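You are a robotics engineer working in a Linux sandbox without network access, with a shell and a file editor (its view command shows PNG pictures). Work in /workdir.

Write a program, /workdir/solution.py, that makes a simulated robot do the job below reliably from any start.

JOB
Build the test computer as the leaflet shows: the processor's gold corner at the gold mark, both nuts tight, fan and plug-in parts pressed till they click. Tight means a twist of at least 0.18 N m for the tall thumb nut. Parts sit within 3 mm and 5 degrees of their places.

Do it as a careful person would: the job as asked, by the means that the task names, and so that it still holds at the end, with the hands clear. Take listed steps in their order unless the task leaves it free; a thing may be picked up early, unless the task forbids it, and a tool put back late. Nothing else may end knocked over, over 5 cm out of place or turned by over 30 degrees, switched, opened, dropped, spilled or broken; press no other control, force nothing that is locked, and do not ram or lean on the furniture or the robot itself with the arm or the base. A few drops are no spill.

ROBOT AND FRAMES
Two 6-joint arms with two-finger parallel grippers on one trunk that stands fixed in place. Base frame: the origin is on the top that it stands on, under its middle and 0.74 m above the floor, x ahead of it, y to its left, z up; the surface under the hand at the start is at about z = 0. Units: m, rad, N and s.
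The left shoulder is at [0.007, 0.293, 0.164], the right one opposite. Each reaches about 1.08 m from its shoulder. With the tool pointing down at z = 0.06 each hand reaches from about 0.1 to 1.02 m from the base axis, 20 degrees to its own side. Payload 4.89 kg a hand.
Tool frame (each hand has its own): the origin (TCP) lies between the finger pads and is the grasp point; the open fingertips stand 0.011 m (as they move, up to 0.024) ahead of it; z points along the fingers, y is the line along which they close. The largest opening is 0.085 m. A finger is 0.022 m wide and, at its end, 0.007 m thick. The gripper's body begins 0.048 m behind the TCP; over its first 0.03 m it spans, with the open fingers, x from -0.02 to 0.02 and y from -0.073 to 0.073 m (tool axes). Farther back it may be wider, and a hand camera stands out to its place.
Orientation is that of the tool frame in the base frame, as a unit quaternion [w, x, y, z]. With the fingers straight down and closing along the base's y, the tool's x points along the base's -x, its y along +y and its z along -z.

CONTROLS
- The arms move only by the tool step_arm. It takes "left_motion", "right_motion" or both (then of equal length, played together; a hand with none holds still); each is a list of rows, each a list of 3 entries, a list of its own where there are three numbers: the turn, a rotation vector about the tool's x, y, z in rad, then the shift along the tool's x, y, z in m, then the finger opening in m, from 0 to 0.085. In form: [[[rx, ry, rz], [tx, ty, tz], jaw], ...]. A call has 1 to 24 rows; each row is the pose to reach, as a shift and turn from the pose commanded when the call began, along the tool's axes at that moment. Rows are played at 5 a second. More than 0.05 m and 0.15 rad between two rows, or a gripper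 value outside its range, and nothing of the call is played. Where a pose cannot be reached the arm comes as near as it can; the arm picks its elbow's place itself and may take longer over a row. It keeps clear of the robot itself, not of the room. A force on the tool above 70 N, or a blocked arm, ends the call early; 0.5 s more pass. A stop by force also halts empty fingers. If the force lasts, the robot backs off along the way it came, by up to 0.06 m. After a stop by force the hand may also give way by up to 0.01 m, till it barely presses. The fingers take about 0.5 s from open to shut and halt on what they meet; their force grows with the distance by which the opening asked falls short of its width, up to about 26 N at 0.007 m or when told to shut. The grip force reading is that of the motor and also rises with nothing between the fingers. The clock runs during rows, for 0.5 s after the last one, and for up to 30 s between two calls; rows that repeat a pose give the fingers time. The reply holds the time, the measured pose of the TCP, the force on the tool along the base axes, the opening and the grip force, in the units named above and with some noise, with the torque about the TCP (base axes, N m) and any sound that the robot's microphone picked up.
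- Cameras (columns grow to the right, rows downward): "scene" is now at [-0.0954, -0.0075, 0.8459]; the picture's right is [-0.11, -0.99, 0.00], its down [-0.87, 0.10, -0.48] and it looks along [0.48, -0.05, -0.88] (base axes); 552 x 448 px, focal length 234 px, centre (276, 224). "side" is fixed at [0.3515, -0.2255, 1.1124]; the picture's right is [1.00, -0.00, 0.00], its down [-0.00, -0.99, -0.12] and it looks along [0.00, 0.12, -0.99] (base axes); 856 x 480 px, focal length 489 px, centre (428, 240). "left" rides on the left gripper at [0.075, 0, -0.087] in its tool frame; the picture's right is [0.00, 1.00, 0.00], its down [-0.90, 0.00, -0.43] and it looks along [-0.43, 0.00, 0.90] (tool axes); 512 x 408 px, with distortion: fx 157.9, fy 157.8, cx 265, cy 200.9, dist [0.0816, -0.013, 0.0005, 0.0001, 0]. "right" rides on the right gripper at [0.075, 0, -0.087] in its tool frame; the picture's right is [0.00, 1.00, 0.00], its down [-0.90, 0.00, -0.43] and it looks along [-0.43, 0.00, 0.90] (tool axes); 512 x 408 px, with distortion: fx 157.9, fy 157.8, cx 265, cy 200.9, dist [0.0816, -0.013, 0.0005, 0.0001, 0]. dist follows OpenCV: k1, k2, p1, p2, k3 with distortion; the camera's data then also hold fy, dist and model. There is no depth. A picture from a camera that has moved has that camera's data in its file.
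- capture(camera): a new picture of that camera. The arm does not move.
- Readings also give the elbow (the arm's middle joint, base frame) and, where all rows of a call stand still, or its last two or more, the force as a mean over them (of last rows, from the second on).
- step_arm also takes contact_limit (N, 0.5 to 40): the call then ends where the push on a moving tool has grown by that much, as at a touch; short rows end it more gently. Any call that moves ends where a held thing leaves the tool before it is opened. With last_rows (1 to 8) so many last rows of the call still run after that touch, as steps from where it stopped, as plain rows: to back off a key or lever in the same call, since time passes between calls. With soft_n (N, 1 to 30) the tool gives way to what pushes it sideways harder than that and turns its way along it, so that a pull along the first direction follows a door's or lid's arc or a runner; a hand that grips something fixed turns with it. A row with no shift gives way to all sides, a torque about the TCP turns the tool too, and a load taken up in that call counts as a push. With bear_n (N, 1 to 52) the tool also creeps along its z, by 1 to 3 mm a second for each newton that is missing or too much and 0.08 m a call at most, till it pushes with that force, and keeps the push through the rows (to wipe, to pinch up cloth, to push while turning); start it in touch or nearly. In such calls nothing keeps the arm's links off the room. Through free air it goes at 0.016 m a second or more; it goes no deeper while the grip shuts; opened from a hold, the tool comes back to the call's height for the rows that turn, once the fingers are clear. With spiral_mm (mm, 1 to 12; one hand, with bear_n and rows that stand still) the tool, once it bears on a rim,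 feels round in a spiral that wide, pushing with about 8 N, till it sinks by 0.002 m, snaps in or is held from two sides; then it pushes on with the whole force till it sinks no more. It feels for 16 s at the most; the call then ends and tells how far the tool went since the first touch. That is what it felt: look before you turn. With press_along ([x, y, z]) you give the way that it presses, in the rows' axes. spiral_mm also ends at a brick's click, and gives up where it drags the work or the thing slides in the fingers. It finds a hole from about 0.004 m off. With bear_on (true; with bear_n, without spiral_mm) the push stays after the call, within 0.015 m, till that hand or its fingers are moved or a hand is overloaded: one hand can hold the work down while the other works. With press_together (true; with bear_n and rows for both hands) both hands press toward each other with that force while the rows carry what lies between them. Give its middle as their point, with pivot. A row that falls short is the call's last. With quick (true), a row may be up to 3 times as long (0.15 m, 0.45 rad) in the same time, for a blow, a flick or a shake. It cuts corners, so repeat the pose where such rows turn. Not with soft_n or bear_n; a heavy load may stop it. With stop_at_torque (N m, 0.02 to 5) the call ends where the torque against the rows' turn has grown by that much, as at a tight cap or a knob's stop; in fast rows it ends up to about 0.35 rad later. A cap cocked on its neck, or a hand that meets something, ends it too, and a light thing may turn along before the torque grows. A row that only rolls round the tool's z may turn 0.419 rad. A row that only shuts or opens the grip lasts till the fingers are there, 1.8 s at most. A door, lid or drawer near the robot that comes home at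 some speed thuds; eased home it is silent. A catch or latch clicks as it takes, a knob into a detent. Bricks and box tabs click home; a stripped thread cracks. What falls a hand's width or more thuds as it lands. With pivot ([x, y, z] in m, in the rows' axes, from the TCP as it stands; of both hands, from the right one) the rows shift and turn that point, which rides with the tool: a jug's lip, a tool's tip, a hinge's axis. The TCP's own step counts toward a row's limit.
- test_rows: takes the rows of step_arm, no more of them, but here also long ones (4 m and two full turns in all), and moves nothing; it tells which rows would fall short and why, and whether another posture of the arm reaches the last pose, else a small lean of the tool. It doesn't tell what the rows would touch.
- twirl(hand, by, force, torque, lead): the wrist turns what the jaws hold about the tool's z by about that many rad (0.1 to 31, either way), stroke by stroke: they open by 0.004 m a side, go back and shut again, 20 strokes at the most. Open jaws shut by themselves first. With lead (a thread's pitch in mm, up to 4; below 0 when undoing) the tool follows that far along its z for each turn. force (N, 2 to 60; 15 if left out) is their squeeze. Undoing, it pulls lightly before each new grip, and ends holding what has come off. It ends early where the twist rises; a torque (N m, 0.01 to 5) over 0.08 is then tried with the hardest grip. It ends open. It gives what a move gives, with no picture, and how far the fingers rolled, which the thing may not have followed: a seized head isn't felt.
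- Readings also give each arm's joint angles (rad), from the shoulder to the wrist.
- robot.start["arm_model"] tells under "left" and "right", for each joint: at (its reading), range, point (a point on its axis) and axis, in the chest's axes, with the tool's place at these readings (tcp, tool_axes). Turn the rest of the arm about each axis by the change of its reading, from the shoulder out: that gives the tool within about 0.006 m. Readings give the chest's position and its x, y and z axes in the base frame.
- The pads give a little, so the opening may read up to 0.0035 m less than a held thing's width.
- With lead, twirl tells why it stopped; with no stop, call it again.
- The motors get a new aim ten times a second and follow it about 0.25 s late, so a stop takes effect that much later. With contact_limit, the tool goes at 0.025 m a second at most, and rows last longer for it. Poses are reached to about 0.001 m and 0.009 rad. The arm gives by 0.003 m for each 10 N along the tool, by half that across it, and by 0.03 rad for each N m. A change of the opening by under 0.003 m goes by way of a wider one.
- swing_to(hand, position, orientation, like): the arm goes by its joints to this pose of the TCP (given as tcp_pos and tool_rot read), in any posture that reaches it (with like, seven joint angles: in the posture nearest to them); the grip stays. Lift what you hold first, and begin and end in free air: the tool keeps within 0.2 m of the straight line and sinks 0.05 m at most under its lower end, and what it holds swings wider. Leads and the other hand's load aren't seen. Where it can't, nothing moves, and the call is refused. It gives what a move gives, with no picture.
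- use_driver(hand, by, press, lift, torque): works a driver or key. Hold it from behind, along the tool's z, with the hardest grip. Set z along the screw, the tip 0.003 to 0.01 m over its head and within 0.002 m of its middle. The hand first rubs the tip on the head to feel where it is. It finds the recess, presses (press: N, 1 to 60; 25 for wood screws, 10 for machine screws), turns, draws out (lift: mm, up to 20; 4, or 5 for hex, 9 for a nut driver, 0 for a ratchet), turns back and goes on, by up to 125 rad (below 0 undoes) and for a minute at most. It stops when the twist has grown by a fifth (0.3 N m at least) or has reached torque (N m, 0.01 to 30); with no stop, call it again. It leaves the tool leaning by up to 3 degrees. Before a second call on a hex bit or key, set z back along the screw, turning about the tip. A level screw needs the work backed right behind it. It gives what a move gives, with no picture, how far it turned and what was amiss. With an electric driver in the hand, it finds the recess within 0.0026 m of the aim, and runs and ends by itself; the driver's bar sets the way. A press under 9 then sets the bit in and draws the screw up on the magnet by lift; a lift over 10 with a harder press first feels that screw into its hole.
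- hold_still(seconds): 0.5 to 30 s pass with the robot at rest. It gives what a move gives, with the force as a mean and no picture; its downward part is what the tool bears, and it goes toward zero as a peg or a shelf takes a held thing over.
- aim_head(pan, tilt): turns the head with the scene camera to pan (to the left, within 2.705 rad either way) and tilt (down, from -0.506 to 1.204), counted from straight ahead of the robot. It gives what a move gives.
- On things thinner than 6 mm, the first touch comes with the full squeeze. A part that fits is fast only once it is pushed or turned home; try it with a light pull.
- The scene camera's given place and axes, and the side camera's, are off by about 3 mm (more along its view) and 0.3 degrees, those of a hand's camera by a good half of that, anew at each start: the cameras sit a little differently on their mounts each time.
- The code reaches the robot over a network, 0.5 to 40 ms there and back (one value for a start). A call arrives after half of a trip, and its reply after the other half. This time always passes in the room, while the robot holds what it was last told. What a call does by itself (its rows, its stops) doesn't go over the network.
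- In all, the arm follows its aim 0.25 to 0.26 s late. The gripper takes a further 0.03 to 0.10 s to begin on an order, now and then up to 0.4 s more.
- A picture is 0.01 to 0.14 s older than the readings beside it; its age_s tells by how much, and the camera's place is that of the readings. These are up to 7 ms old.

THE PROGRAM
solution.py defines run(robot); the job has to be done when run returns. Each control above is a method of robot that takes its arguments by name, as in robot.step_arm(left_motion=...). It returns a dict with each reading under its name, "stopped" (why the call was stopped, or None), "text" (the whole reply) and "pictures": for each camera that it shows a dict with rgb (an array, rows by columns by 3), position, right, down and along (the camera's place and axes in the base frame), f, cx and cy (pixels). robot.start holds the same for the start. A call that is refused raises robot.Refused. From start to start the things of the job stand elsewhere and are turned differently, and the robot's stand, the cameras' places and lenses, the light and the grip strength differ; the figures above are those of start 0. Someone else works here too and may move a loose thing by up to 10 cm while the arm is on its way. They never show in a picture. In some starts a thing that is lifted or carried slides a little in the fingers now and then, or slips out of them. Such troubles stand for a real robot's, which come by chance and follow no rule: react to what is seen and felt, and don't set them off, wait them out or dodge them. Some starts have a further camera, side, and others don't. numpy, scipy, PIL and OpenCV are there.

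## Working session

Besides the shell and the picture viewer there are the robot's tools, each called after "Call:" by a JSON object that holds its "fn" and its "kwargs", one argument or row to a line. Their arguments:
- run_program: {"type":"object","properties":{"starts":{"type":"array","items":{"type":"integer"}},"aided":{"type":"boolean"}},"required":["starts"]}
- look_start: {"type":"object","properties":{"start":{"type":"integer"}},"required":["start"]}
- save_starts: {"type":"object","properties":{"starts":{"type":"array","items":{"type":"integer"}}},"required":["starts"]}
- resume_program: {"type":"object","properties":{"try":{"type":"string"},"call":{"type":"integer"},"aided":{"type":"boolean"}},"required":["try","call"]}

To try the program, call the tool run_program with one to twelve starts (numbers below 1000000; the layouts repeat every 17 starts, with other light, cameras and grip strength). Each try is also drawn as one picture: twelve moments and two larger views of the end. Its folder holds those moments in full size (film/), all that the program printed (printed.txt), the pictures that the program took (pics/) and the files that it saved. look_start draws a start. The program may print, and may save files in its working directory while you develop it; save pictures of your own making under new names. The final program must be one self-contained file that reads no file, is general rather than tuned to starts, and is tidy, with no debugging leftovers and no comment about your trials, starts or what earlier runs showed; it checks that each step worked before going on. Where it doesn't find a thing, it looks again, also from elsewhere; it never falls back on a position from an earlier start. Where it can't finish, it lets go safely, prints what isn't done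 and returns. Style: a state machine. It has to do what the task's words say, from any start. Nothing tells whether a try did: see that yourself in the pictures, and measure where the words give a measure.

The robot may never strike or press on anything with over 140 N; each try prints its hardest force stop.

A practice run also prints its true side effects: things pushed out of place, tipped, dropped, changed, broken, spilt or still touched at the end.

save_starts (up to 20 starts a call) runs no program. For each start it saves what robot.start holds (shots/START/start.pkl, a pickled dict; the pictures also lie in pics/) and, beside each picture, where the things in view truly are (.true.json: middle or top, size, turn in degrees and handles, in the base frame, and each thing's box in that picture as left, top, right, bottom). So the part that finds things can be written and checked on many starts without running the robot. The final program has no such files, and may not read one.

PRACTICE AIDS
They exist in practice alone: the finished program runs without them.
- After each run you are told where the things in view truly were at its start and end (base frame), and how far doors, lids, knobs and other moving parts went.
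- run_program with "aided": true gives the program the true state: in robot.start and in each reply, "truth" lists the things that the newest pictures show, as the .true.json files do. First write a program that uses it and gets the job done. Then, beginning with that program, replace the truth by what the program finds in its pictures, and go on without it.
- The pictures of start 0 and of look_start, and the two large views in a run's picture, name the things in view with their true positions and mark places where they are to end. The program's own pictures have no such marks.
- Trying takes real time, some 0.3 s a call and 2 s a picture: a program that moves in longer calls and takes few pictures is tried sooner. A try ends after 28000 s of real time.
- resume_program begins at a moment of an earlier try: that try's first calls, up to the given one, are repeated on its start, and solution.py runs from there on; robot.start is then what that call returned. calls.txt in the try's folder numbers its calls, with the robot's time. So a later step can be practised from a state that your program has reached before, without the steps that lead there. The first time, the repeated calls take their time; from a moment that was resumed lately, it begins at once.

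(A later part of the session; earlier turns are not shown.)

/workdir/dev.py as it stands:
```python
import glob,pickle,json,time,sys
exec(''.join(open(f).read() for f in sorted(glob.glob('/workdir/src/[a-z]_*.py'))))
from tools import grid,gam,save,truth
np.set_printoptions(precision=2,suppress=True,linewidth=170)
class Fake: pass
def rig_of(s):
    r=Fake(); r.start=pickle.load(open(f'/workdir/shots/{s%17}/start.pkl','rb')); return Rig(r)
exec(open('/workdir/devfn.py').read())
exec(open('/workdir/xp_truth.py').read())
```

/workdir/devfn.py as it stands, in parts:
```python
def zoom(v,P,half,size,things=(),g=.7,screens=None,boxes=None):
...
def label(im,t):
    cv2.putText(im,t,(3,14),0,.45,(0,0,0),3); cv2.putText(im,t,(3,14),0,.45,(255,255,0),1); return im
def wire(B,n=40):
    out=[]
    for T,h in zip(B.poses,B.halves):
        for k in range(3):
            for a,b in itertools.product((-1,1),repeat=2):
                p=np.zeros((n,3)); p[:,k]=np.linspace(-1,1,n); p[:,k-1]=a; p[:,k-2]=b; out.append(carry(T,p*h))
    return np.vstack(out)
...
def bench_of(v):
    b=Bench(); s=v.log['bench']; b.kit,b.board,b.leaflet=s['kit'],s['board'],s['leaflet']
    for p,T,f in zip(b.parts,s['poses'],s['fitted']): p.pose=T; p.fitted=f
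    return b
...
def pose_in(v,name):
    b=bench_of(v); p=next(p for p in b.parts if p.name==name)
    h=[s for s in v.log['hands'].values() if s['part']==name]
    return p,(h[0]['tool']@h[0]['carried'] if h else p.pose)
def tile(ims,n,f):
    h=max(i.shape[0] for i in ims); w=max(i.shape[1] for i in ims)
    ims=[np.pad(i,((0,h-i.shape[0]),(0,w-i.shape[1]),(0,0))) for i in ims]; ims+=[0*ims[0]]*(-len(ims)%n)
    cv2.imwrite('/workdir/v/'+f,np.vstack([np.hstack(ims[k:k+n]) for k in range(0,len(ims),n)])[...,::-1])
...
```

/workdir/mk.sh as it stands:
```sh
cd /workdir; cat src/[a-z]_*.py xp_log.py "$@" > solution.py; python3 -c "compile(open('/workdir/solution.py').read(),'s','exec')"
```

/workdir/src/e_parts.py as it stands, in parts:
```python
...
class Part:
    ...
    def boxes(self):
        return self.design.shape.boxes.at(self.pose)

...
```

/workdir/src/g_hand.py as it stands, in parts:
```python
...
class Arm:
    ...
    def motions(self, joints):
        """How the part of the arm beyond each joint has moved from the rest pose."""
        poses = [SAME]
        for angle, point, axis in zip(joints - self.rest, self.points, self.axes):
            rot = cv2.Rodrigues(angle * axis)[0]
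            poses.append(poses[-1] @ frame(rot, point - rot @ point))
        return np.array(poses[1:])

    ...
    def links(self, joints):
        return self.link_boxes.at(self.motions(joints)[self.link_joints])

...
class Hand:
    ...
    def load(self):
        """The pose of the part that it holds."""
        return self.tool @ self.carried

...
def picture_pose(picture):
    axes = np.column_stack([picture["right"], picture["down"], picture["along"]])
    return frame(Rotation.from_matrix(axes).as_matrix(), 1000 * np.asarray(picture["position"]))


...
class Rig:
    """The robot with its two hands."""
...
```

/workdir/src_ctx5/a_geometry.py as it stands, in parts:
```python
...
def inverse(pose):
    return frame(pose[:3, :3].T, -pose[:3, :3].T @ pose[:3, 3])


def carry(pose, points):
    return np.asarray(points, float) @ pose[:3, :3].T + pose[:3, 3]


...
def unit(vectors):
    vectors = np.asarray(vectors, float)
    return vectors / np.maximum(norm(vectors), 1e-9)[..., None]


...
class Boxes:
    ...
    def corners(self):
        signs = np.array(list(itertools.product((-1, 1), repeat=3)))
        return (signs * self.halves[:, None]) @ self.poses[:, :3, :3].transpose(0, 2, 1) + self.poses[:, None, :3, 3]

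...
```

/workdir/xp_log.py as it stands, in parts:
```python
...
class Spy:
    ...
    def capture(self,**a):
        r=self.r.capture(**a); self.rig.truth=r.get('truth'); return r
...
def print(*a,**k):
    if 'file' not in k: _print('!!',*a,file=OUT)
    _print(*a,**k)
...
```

View /workdir/v/y1.png

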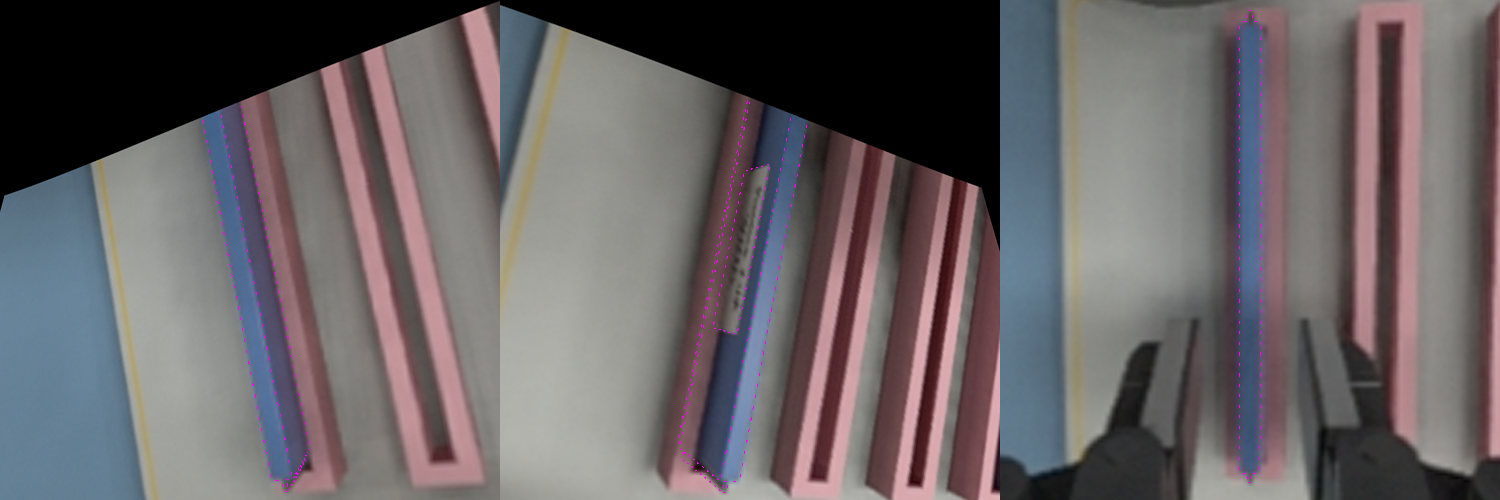

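```bash
cd /workdir && cat > xp7.py <<'E'

def run(robot):
    rig=Rig(robot)
    for h in rig.hands: print(h.side,h.joints.round(3).tolist(),h.tool[:3,3],robot.start[h.side+'_elbow'])
    robot.aim_head(pan=0.5,tilt=1.0); robot.capture(camera='scene'); robot.capture(camera='right')
E
sh mk.sh xp7.py; grep -n "def sees" -A16 src/c_view.py | head -50; grep -n "def crossed" -A16 src/a_geometry.py
```

```text
78:    def sees(self, points, screens=None):
79-        """Which points lie in the picture with nothing known in front of them."""
80-        seen = self.sample(self.free, self.project(points), cv2.INTER_NEAREST) > 0
81-        screens = self.fingers if screens is None else self.fingers + screens
82-        if len(screens) and seen.any():
83-            front = points[seen] + 0.5 * unit(self.eye - points[seen])
84-            seen[seen] = ~screens.crossed(front, self.eye).any(1)
85-        return seen
86-
87:    def sees_well(self, point):
88-        return norm(point - self.eye) < 200 and unit(self.eye - point)[2] > 0.7 and self.sees(point[None])[0]
89-
90-    def grey(self):
91-        """The colour of the pale things in a wide view."""
92-        pixels = self.rgb[self.free > 0]
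93-        return np.median(pixels[pixels.min(1) > np.percentile(pixels.min(1), 75)], 0)
94-
95-    @functools.cached_property
96-    def colours(self):
97-        """For each pixel, how well it has each of the colours."""
98-        rgb = cv2.GaussianBlur(self.rgb, (0, 0), 0.7) / self.hand.white.astype(np.float32) + 0.05
99-        red, blue = np.log(rgb[..., 0] / rgb[..., 1]), np.log(rgb[..., 2] / rgb[..., 1])
100-        squares = np.dstack([(red - one) ** 2 + (blue - two) ** 2 for one, two in HUES])
101-        shares = np.exp((squares.min(-1, keepdims=True) - squares) / 0.02)
102-        shares /= shares.sum(-1, keepdims=True)
103-        dark = np.clip((0.6 - rgb.max(-1)) / 0.2, 0, 1) * np.clip(1.6 - np.hypot(red, blue) / 0.22, 0, 1)
128:    def crossed(self, points, eye):
129-        """For each point and box: does the box cut the line from the point to the eye?"""
130-        start = self.local(points)
131-        way = self.local(np.array([eye], float)) - start
132-        way[abs(way) < 1e-9] = 1e-9
133-        first, second = (-self.halves - start) / way, (self.halves - start) / way
134-        enter, leave = np.minimum(first, second).max(-1), np.maximum(first, second).min(-1)
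135-        return (enter < leave) & (leave > 0) & (enter < 1)
136-
137-    def corners(self):
138-        signs = np.array(list(itertools.product((-1, 1), repeat=3)))
139-        return (signs * self.halves[:, None]) @ self.poses[:, :3, :3].transpose(0, 2, 1) + self.poses[:, None, :3, 3]
140-
141-    def gap(self, other, far=30.0):
142-        """A lower bound of the clearance between two sets of boxes; negative where they overlap."""
143-        (low, high), (other_low, other_high) = self.bounds(), other.bounds()
144-        rough = np.maximum(low[:, None] - other_high, other_low - high[:, None]).max(-1, initial=-1e9)
```

Call:
{"fn": "resume_program", "kwargs": {
  "try": "013_start2",
  "call": 242,
  "aided": true
}}

```text
start 2: the program ran to its end; ended at 411 s after 3 calls; force stops 0; side effects: pc memory3 is still touched; picture: runs/016_start2/film.png
truly, at the start (base frame, m): salvaged processor middle [0.165, 0.105, 0.02], turned -90.0 degrees; copper block middle [0.165, 0.175, 0.022], turned -90.0 degrees; finned cooler middle [0.24, 0.14, 0.037], turned -90.0 degrees; backup battery middle [0.369, -0.217, 0.019], turned 96.0 degrees; tall thumb nut middle [0.343, 0.115, 0.027], turned 103.0 degrees; tall thumb nut middle [0.315, 0.165, 0.027], turned 90.0 degrees; cooling fan middle [0.189, 0.269, 0.022], turned 55.0 degrees; memory module middle [0.215, -0.314, 0.025], turned -90.0 degrees; memory module middle [0.215, -0.274, 0.025], turned -90.0 degrees; memory module middle [0.215, -0.354, 0.025], turned -90.0 degrees; memory module middle [0.215, -0.394, 0.025], turned -90.0 degrees; network card middle [0.387, -0.394, 0.014], turned 95.0 degrees; buzzer middle [0.086, -0.033, 0.009], turned 40.0 degrees; disk drive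 middle [0.35, 0.24, 0.058], turned -90.0 degrees; leaflet middle [0.577, -0.083, 0.133], turned -90.0 degrees; computer kitting board middle [0.275, -0.085, 0.016], turned -90.0 degrees
truly, at the end (base frame, m): salvaged processor middle [0.165, 0.105, 0.02], turned -90.0 degrees; copper block middle [0.165, 0.175, 0.022], turned -90.0 degrees; finned cooler middle [0.24, 0.14, 0.037], turned -90.0 degrees; backup battery middle [0.369, -0.217, 0.019], turned 96.0 degrees; tall thumb nut middle [0.343, 0.115, 0.027], turned 103.0 degrees; tall thumb nut middle [0.315, 0.165, 0.027], turned 90.0 degrees; cooling fan middle [0.189, 0.269, 0.022], turned 53.0 degrees; memory module middle [0.231, -0.143, 0.039], turned -90.0 degrees; memory module middle [0.231, -0.164, 0.039], turned -90.0 degrees; memory module middle [0.233, -0.183, 0.063], turned -91.0 degrees; memory module middle [0.215, -0.394, 0.025], turned -90.0 degrees; network card middle [0.387, -0.394, 0.014], turned 95.0 degrees; buzzer middle [0.086, -0.033, 0.009], turned 40.0 degrees; disk drive middle [0.35, 0.24, 0.058], turned -90.0 degrees; computer test bed middle [0.23, -0.086, 0.031], turned -90.0 degrees; computer kitting board middle [0.275, -0.085, 0.016], turned -90.0 degrees
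left [0.654, 0.421, 2.449, 3.548, 0.468, -1.587] [ 184.7 -116.8  152.7] [0.191, 0.3092, 0.5493]
right [0.339, -0.201, 2.363, 1.824, 1.463, 0.323] [ 246.7 -184.4  101.6] [-0.0231, -0.441, 0.5817]
```

```bash
cd /workdir && ls runs/016_start2/pics runs/016_start2/film | head -30; python3 - <<'E'
import cv2,glob,numpy as np
fs=sorted(glob.glob('/workdir/runs/016_start2/pics/*scene*.png'))[-1:]+sorted(glob.glob('/workdir/runs/016_start2/pics/*right*.png'))[-1:]
ims=[cv2.resize(cv2.imread(f),None,fx=1.5,fy=1.5,interpolation=cv2.INTER_CUBIC) for f in fs]
h=max(i.shape[0] for i in ims); cv2.imwrite('/workdir/v/y1.png',np.hstack([np.pad(i,((0,h-i.shape[0]),(0,0),(0,0))) for i in ims]))
E
```

```text
runs/016_start2/film:
00_0s.png
01_19s.png
02_43s.png
03_89s.png
04_111s.png
05_146s.png
06_173s.png
07_217s.png
08_258s.png
09_303s.png
10_389s.png
11_411s.png

runs/016_start2/pics:
280_scene.json
280_scene.png
281_right.json
281_right.png
```

View /workdir/v/y1.png

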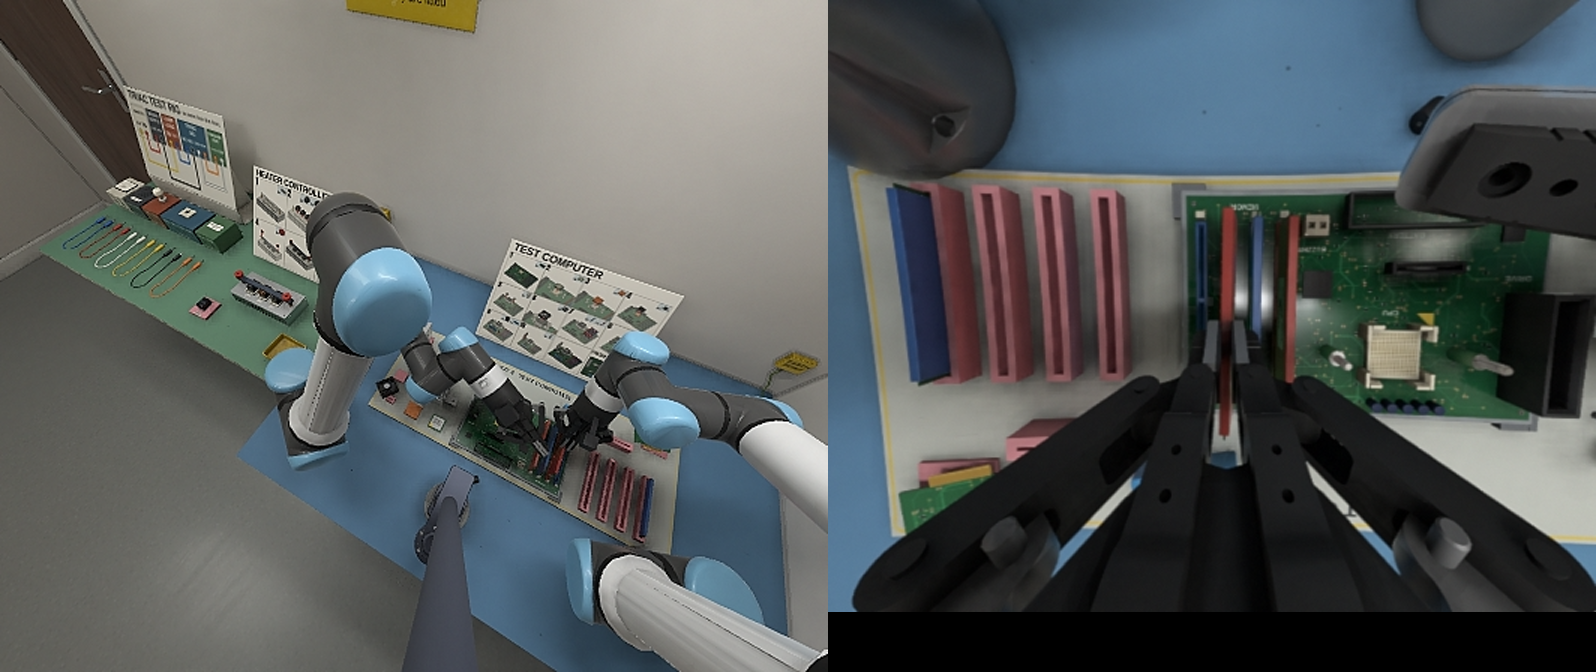

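```bash
cd /workdir && export OMP_NUM_THREADS=1 OPENBLAS_NUM_THREADS=1 && cat > y2.py <<'E'
from dev import *
from PIL import Image
V,rig,d=load('013_start2')
v=V[63]; b=bench_of(v); L,R=rig.left,rig.right
q=np.array([0.654, 0.421, 2.449, 3.548, 0.468, -1.587]); M=L.arm.motions(q)
P=[carry(M[k],L.arm.points[k]) for k in range(6)]; print(np.array(P)); 
across=M[2][:3,:3]@unit(L.arm.points[1]-L.arm.points[0]); along=unit(P[3]-P[2]); print(across,along)
for c in b.parts[-1].boxes.corners()[0]:
    if c[2]>50: print(c,(c-P[3])@across,(c-P[3])@along,(c-P[3])@np.cross(across,along))
j=json.load(open('runs/016_start2/pics/280_scene.json')); im=cv2.resize(np.array(Image.open('runs/016_start2/pics/280_scene.png').convert('RGB')),None,fx=5,fy=5,interpolation=cv2.INTER_CUBIC)
T=picture_pose(j)
for B,col in((L.arm.links(q)[3:],(255,255,0)),(b.parts[-1].boxes,(255,0,0))):
    Q=carry(inverse(T),wire(B,60)); uv=(Q[:,:2]/Q[:,2:]*j['f']+(j['cx'],j['cy']))*5
    for a in uv.astype(int): cv2.circle(im,tuple(a),1,col,-1)
tile([im[900:1500,1100:1850]],1,'y1.png')
E
python3 y2.py
```

```text
[[ 59.9  420.   164.  ]
 [-24.04 310.52 164.  ]
 [193.49 308.83 551.9 ]
 [277.03 244.75 174.29]
 [199.75 143.99 174.25]
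 [229.7    8.54 201.86]]
[-0.61 -0.79  0.  ] [ 0.21 -0.16 -0.96]
[315.54 234.14 107.08] -15.01970851391968 74.67708755628635 17.60777857700673
[315.53 245.94 107.07] -24.382398892343538 72.75626763686866 10.687585213418147
[384.54 234.16 107.07] -57.01568403657503 89.38775295907197 70.3428007421608
[384.53 245.96 107.06] -66.37837441499889 87.46693303965428 63.42260737857221
```

View /workdir/v/y1.png

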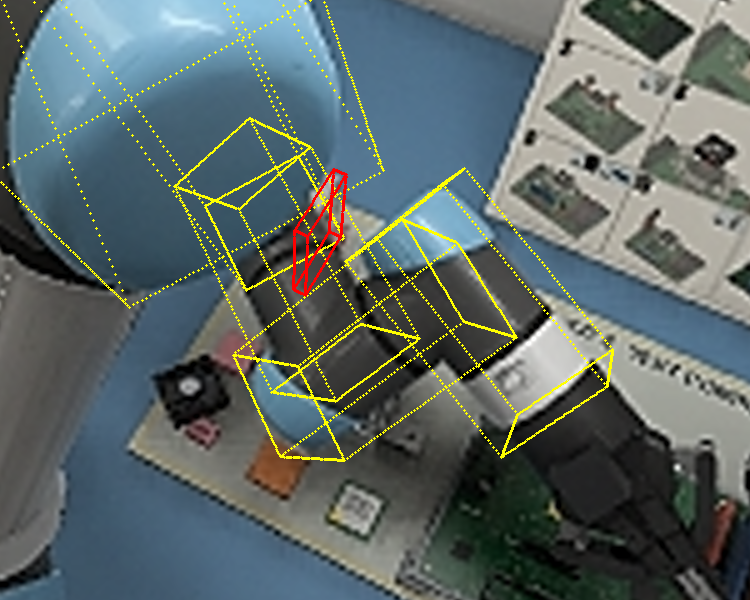

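```bash
cd /workdir && export OMP_NUM_THREADS=1 OPENBLAS_NUM_THREADS=1 && cat > y3.py <<'E'
from dev import *
ims=[]
for run,tags in (('013_start2',('inspect buzzer','hand_over buzzer','aim buzzer')),('013_start10',('inspect buzzer','aim buzzer')),('013_start6',('inspect buzzer','aim buzzer'))):
    V,rig,d=load(run)
    for tag in tags:
        for v in [v for v in V if v.tag==tag][:2]:
            t=[t for t in v.log['truth'] if t['name']=='buzzer']
            p,T=pose_in(v,'buzzer')
            P=np.array(t[0]['centre'])*1e3 if t else carry(T,(0,0,11))
            ims.append(label(zoom(v,P,20,260),run[9:]+tag[:7]+v.hand.side[0]+(' %d %d'%(t[0]['yaw'],t[0]['tilt']) if t else '')))
tile(ims,6,'y1.png')
E
python3 y3.py
```

```text
(no output)
```

View /workdir/v/y1.png

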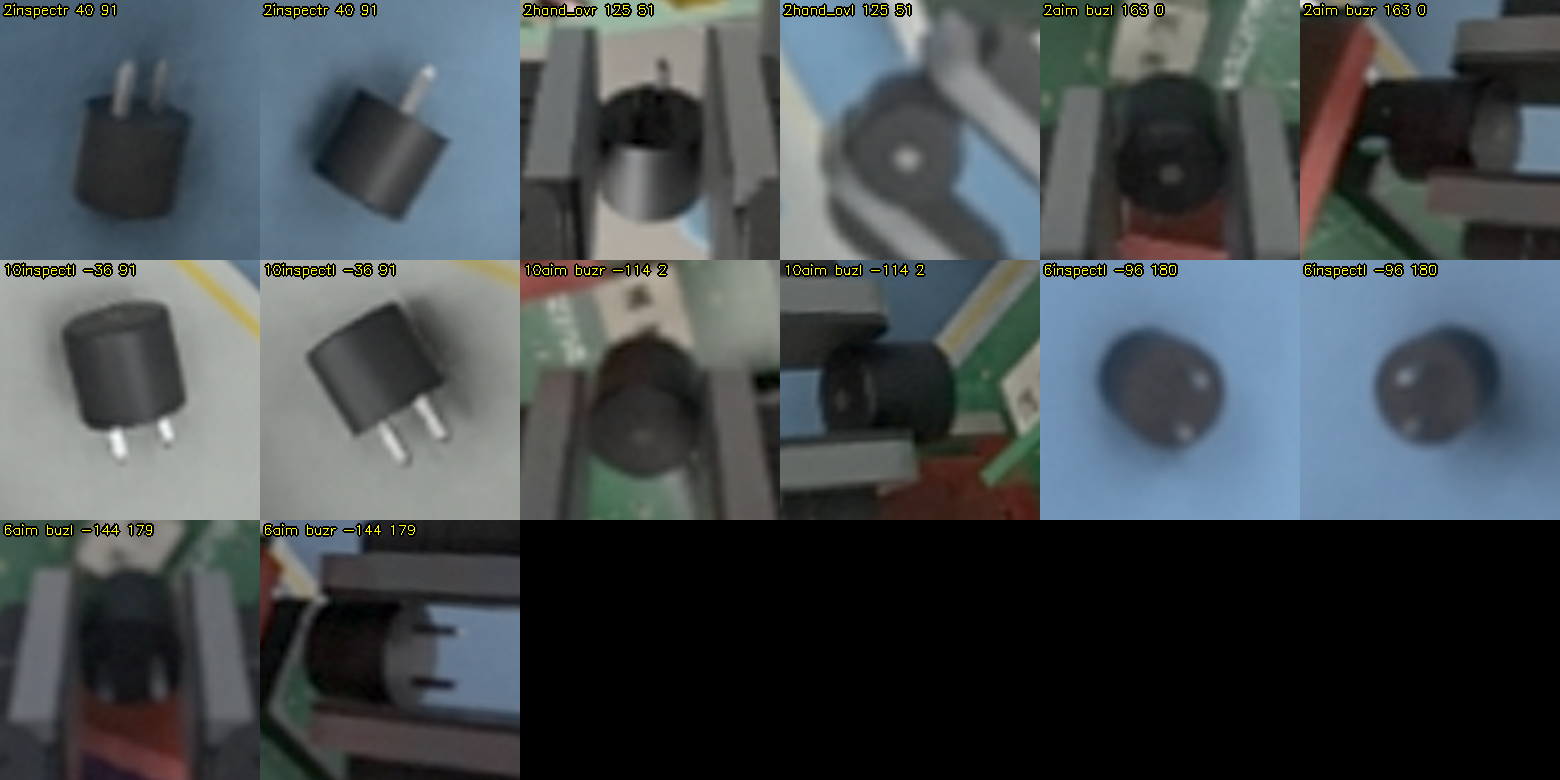

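```bash
cd /workdir && W=130 sh lg.sh 013_start10 'insert disk' 'review' | head -20; sed -n '/^release disk/,+4p' runs/013_start10/detail.txt | cut -c1-140; grep -h "heard" runs/01[0-3]*/detail.txt | grep -o "heard: [a-z, ]*" | sort | uniq -c; for r in 013_start13 012_start0; do sed -n '/^push_home disk/,+6p' runs/$r/detail.txt | cut -c1-140; done; sed -n 1,77p src/c_view.py | grep -n "def \|class "; sed -n '/^def match_edges/,$p' src/c_view.py
```

```text
insert disk drive #415 t662
 #416 l [1.4 -0.3 28.8 0 0 -0.4] e-t[-0.3 -0.4 -0.3] y-90 t0 F [0.5 -0.2 -1] o11.8
 #417 l [2.1 0.5 27.7 0 -0.1 0.1] e-t[0.3 0.4 -0.4] y-89 t0 F [0.3 1.2 -1] o11.8
 #418 l [1.1 -0.7 28.1 0 -0.1 0.1] e-t[0.3 0.2 0] y-89 t0 F [0.1 0 -1.6] o11.8
 #419 l [1.3 0.4 28.3 0 -0.1 0.1] e-t[0.5 0.3 -0.8] y-89 t0 F [0.4 0.3 -1.7] o11.8
 #420 l [-0.3 -0.4 28.1 0 0 -0.1] e-t[0 -0.5 0] y-90 t0 F [1 0 -1] o11.8
 #421 l [1.3 1.1 1.1 0.3 0 -0.3] e-t[0.6 -0.2 0] y-90 t1 F [0.6 1 -1] o11.8 ["TOUCH
 #422 l [1.3 1.1 0.8 0.5 0 -0.3] e-t[0.6 -0.4 -0.3] y-90 t1 F [-0.1 2.8 2] {b5} o11.8
 #423 l [1.1 0.9 0 0.1 0 -0.3] e-t[0.4 -0.3 -0.1] y-90 t1 F [-1.8 4.7 9] {b10} o11.8 [heard: snap]
 #425 l [1.1 1.2 -0.2 0 0 -0.3] e-t[0.4 0.1 -0.3] y-90 t0 F [-0.1 0.3 -0.1] o27.2 [heard: pop]
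check disk drive #426 t681
 measure disk drive 0.93 [1.2 0.9 -0.3 0 0 -0.2] [0.62, 0.31] tilt 0 e-t[0.5 -0.5 -0.3] y-90 t0
 measure disk drive 0.93 [-5.7 2.4 2.9 1.3 4 0.5] [0.62, 0.32] tilt 0 e-t[0.5 -0.5 -0.3] y-90 t0
release disk drive #423 t677 real999
     #424 l t678 [ 1.1  0.9 -0.   0.1 -0.  -0.3] e-t[ 0.4 -0.3 -0.1] y-90 t1 F [-1.   4.2  2.8]  o11.8 
     #425 l t680 [ 1.1  1.2 -0.2  0.  -0.  -0.3] e-t[ 0.4  0.1 -0.3] y-90 t0 F [-0.1  0.3 -0.1]  o27.2 ['heard: pop']
     #426 l t681 [255.5 129.6 165.4] F [-0.2  0.3 -0.5]  o27.2 
check disk drive #426 t681 real1003
      1 heard: pop
     64 heard: snap
      3 heard: thud
push_home disk drive #322 t522 real758
release disk drive #322 t522 real758
     #323 l t523 [ 0.7  1.5 -0.3 -0.  -0.1  0.1] e-t[-0.1 -0.1 -0.5] y-90 t0 F [0.2 0.  0.1]  o28.4 
     #324 l t524 [356.7  32.1 165.5] F [-0.4  0.5 -0.8]  o28.4 
check disk drive #324 t524 real760
    board [-0.24, -0.1, 0.15] [0.15, -0.39, 0.1]
    measure disk drive 0.92 [ 1.1  1.4  0.1  0.   0.  -0.2] ['0.62', '0.44'] tilt 0  e-t[-0.1 -0.2 -0.1] y-90 t0
10:class View:
13:    def __init__(self, picture, hand, tool, arms):
25:    def pose(self):
28:    def masked(self, image, boxes):
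39:    def eye(self):
42:    def pixels(self, local):
53:    def cells(self, local):
63:    def project(self, points):
66:    def rays(self, pixels):
72:    def sample(self, image, pixels, how=cv2.INTER_LINEAR):
```

```bash
cd /workdir && cat ed.py; sed -n 10,40p src/c_view.py; sed -n '/^def fit/,$p' src/*.py | head -14; grep -n "^def \|^class " src/c_view.py src/b_shape.py
```

```text
def sub(f,a,b):
    f='/workdir/'+f; s=open(f).read(); assert s.count(a)==1,(f,a,s.count(a)); open(f,'w').write(s.replace(a,b))
def between(f,a,b,new):
    f='/workdir/'+f; s=open(f).read(); assert s.count(a)==1,(f,a,s.count(a)); i=s.index(a); j=s.index(b,i+1); open(f,'w').write(s[:i]+new+s[j:])
class View:
    """A picture together with the place it was taken from."""

    def __init__(self, picture, hand, tool, arms):
        self.rgb = picture["rgb"].astype(np.float32)
        self.focal = np.array([picture["f"], picture["fy"]])
        self.centre = np.array([picture["cx"], picture["cy"]])
        self.dist = np.asarray(picture["dist"], float)
        self.hand, self.tool = hand, tool
        # The fingers may stand behind a thing as well as before it; the rest of the robot just hides what it covers.
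        self.fingers = fingers(hand.opening).grown(1.0).at(tool) + hand_boxes(round(hand.other.opening)).at(hand.other.tool)
        inner = np.pad(np.ones(np.subtract(self.rgb.shape[:2], 6), np.uint8), 3)
        self.free = self.masked(inner, (knuckles(hand.opening) + PALM[:6]).grown(1.0).at(tool) + arms)

    @property
    def pose(self):
        return self.tool @ self.hand.mount

    def masked(self, image, boxes):
        image = image.copy()
        cube = np.array([p for p in itertools.product(np.linspace(-1, 1, 7), repeat=3) if max(map(abs, p)) == 1])
        for pose, half in zip(boxes.poses, boxes.halves):
            local = carry(inverse(self.pose) @ pose, cube * half)
            local = local[norm(local[:, :2]) < 2.3 * local[:, 2]]
            if len(local) > 2:
                cv2.fillConvexPoly(image, cv2.convexHull(self.pixels(local).round().astype(np.int32)), 0)
        return image

    @property
    def eye(self):
        return self.pose[:3, 3]
def fit(shape, pose, views, slack, reaches, screens=None, pivot=None):
    """The pose near the given one at which a shape's edges match the views, and how well they agree.

    The slack is along the axes of the pivot; by default those are the base's axes at the shape's middle.
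    """
    pivot = frame(None, carry(pose, shape.edges[:, :3].mean(0))) if pivot is None else pivot
    rest = inverse(pivot) @ pose
    seen_from = {view: inverse(view.pose) @ pivot for view in views}
    numbers, agreement = adjust([(view, shape) for view in views], lambda six, view, _: seen_from[view] @ twist(six) @ rest,
                                slack, reaches, screens)
    return pivot @ twist(numbers) @ rest, agreement


# ----------------------------------------------------------------------------
src/c_view.py:10:class View:
src/c_view.py:137:def trace(view, shape, pose, reach, screens=None):
src/c_view.py:147:def consensus(clarity, slopes, lengths, numbers, slack, reach):
src/c_view.py:162:def adjust(sightings, local_pose, slack, reaches, screens=None):
src/c_view.py:190:def fit(shape, pose, views, slack, reaches, screens=None, pivot=None):
src/b_shape.py:10:class Shape:
src/b_shape.py:161:def tip_depth(opening):
src/b_shape.py:166:def fingers(opening):
src/b_shape.py:174:def fingertips(opening):
src/b_shape.py:178:def knuckles(opening):
src/b_shape.py:189:def hand_boxes(opening):
```

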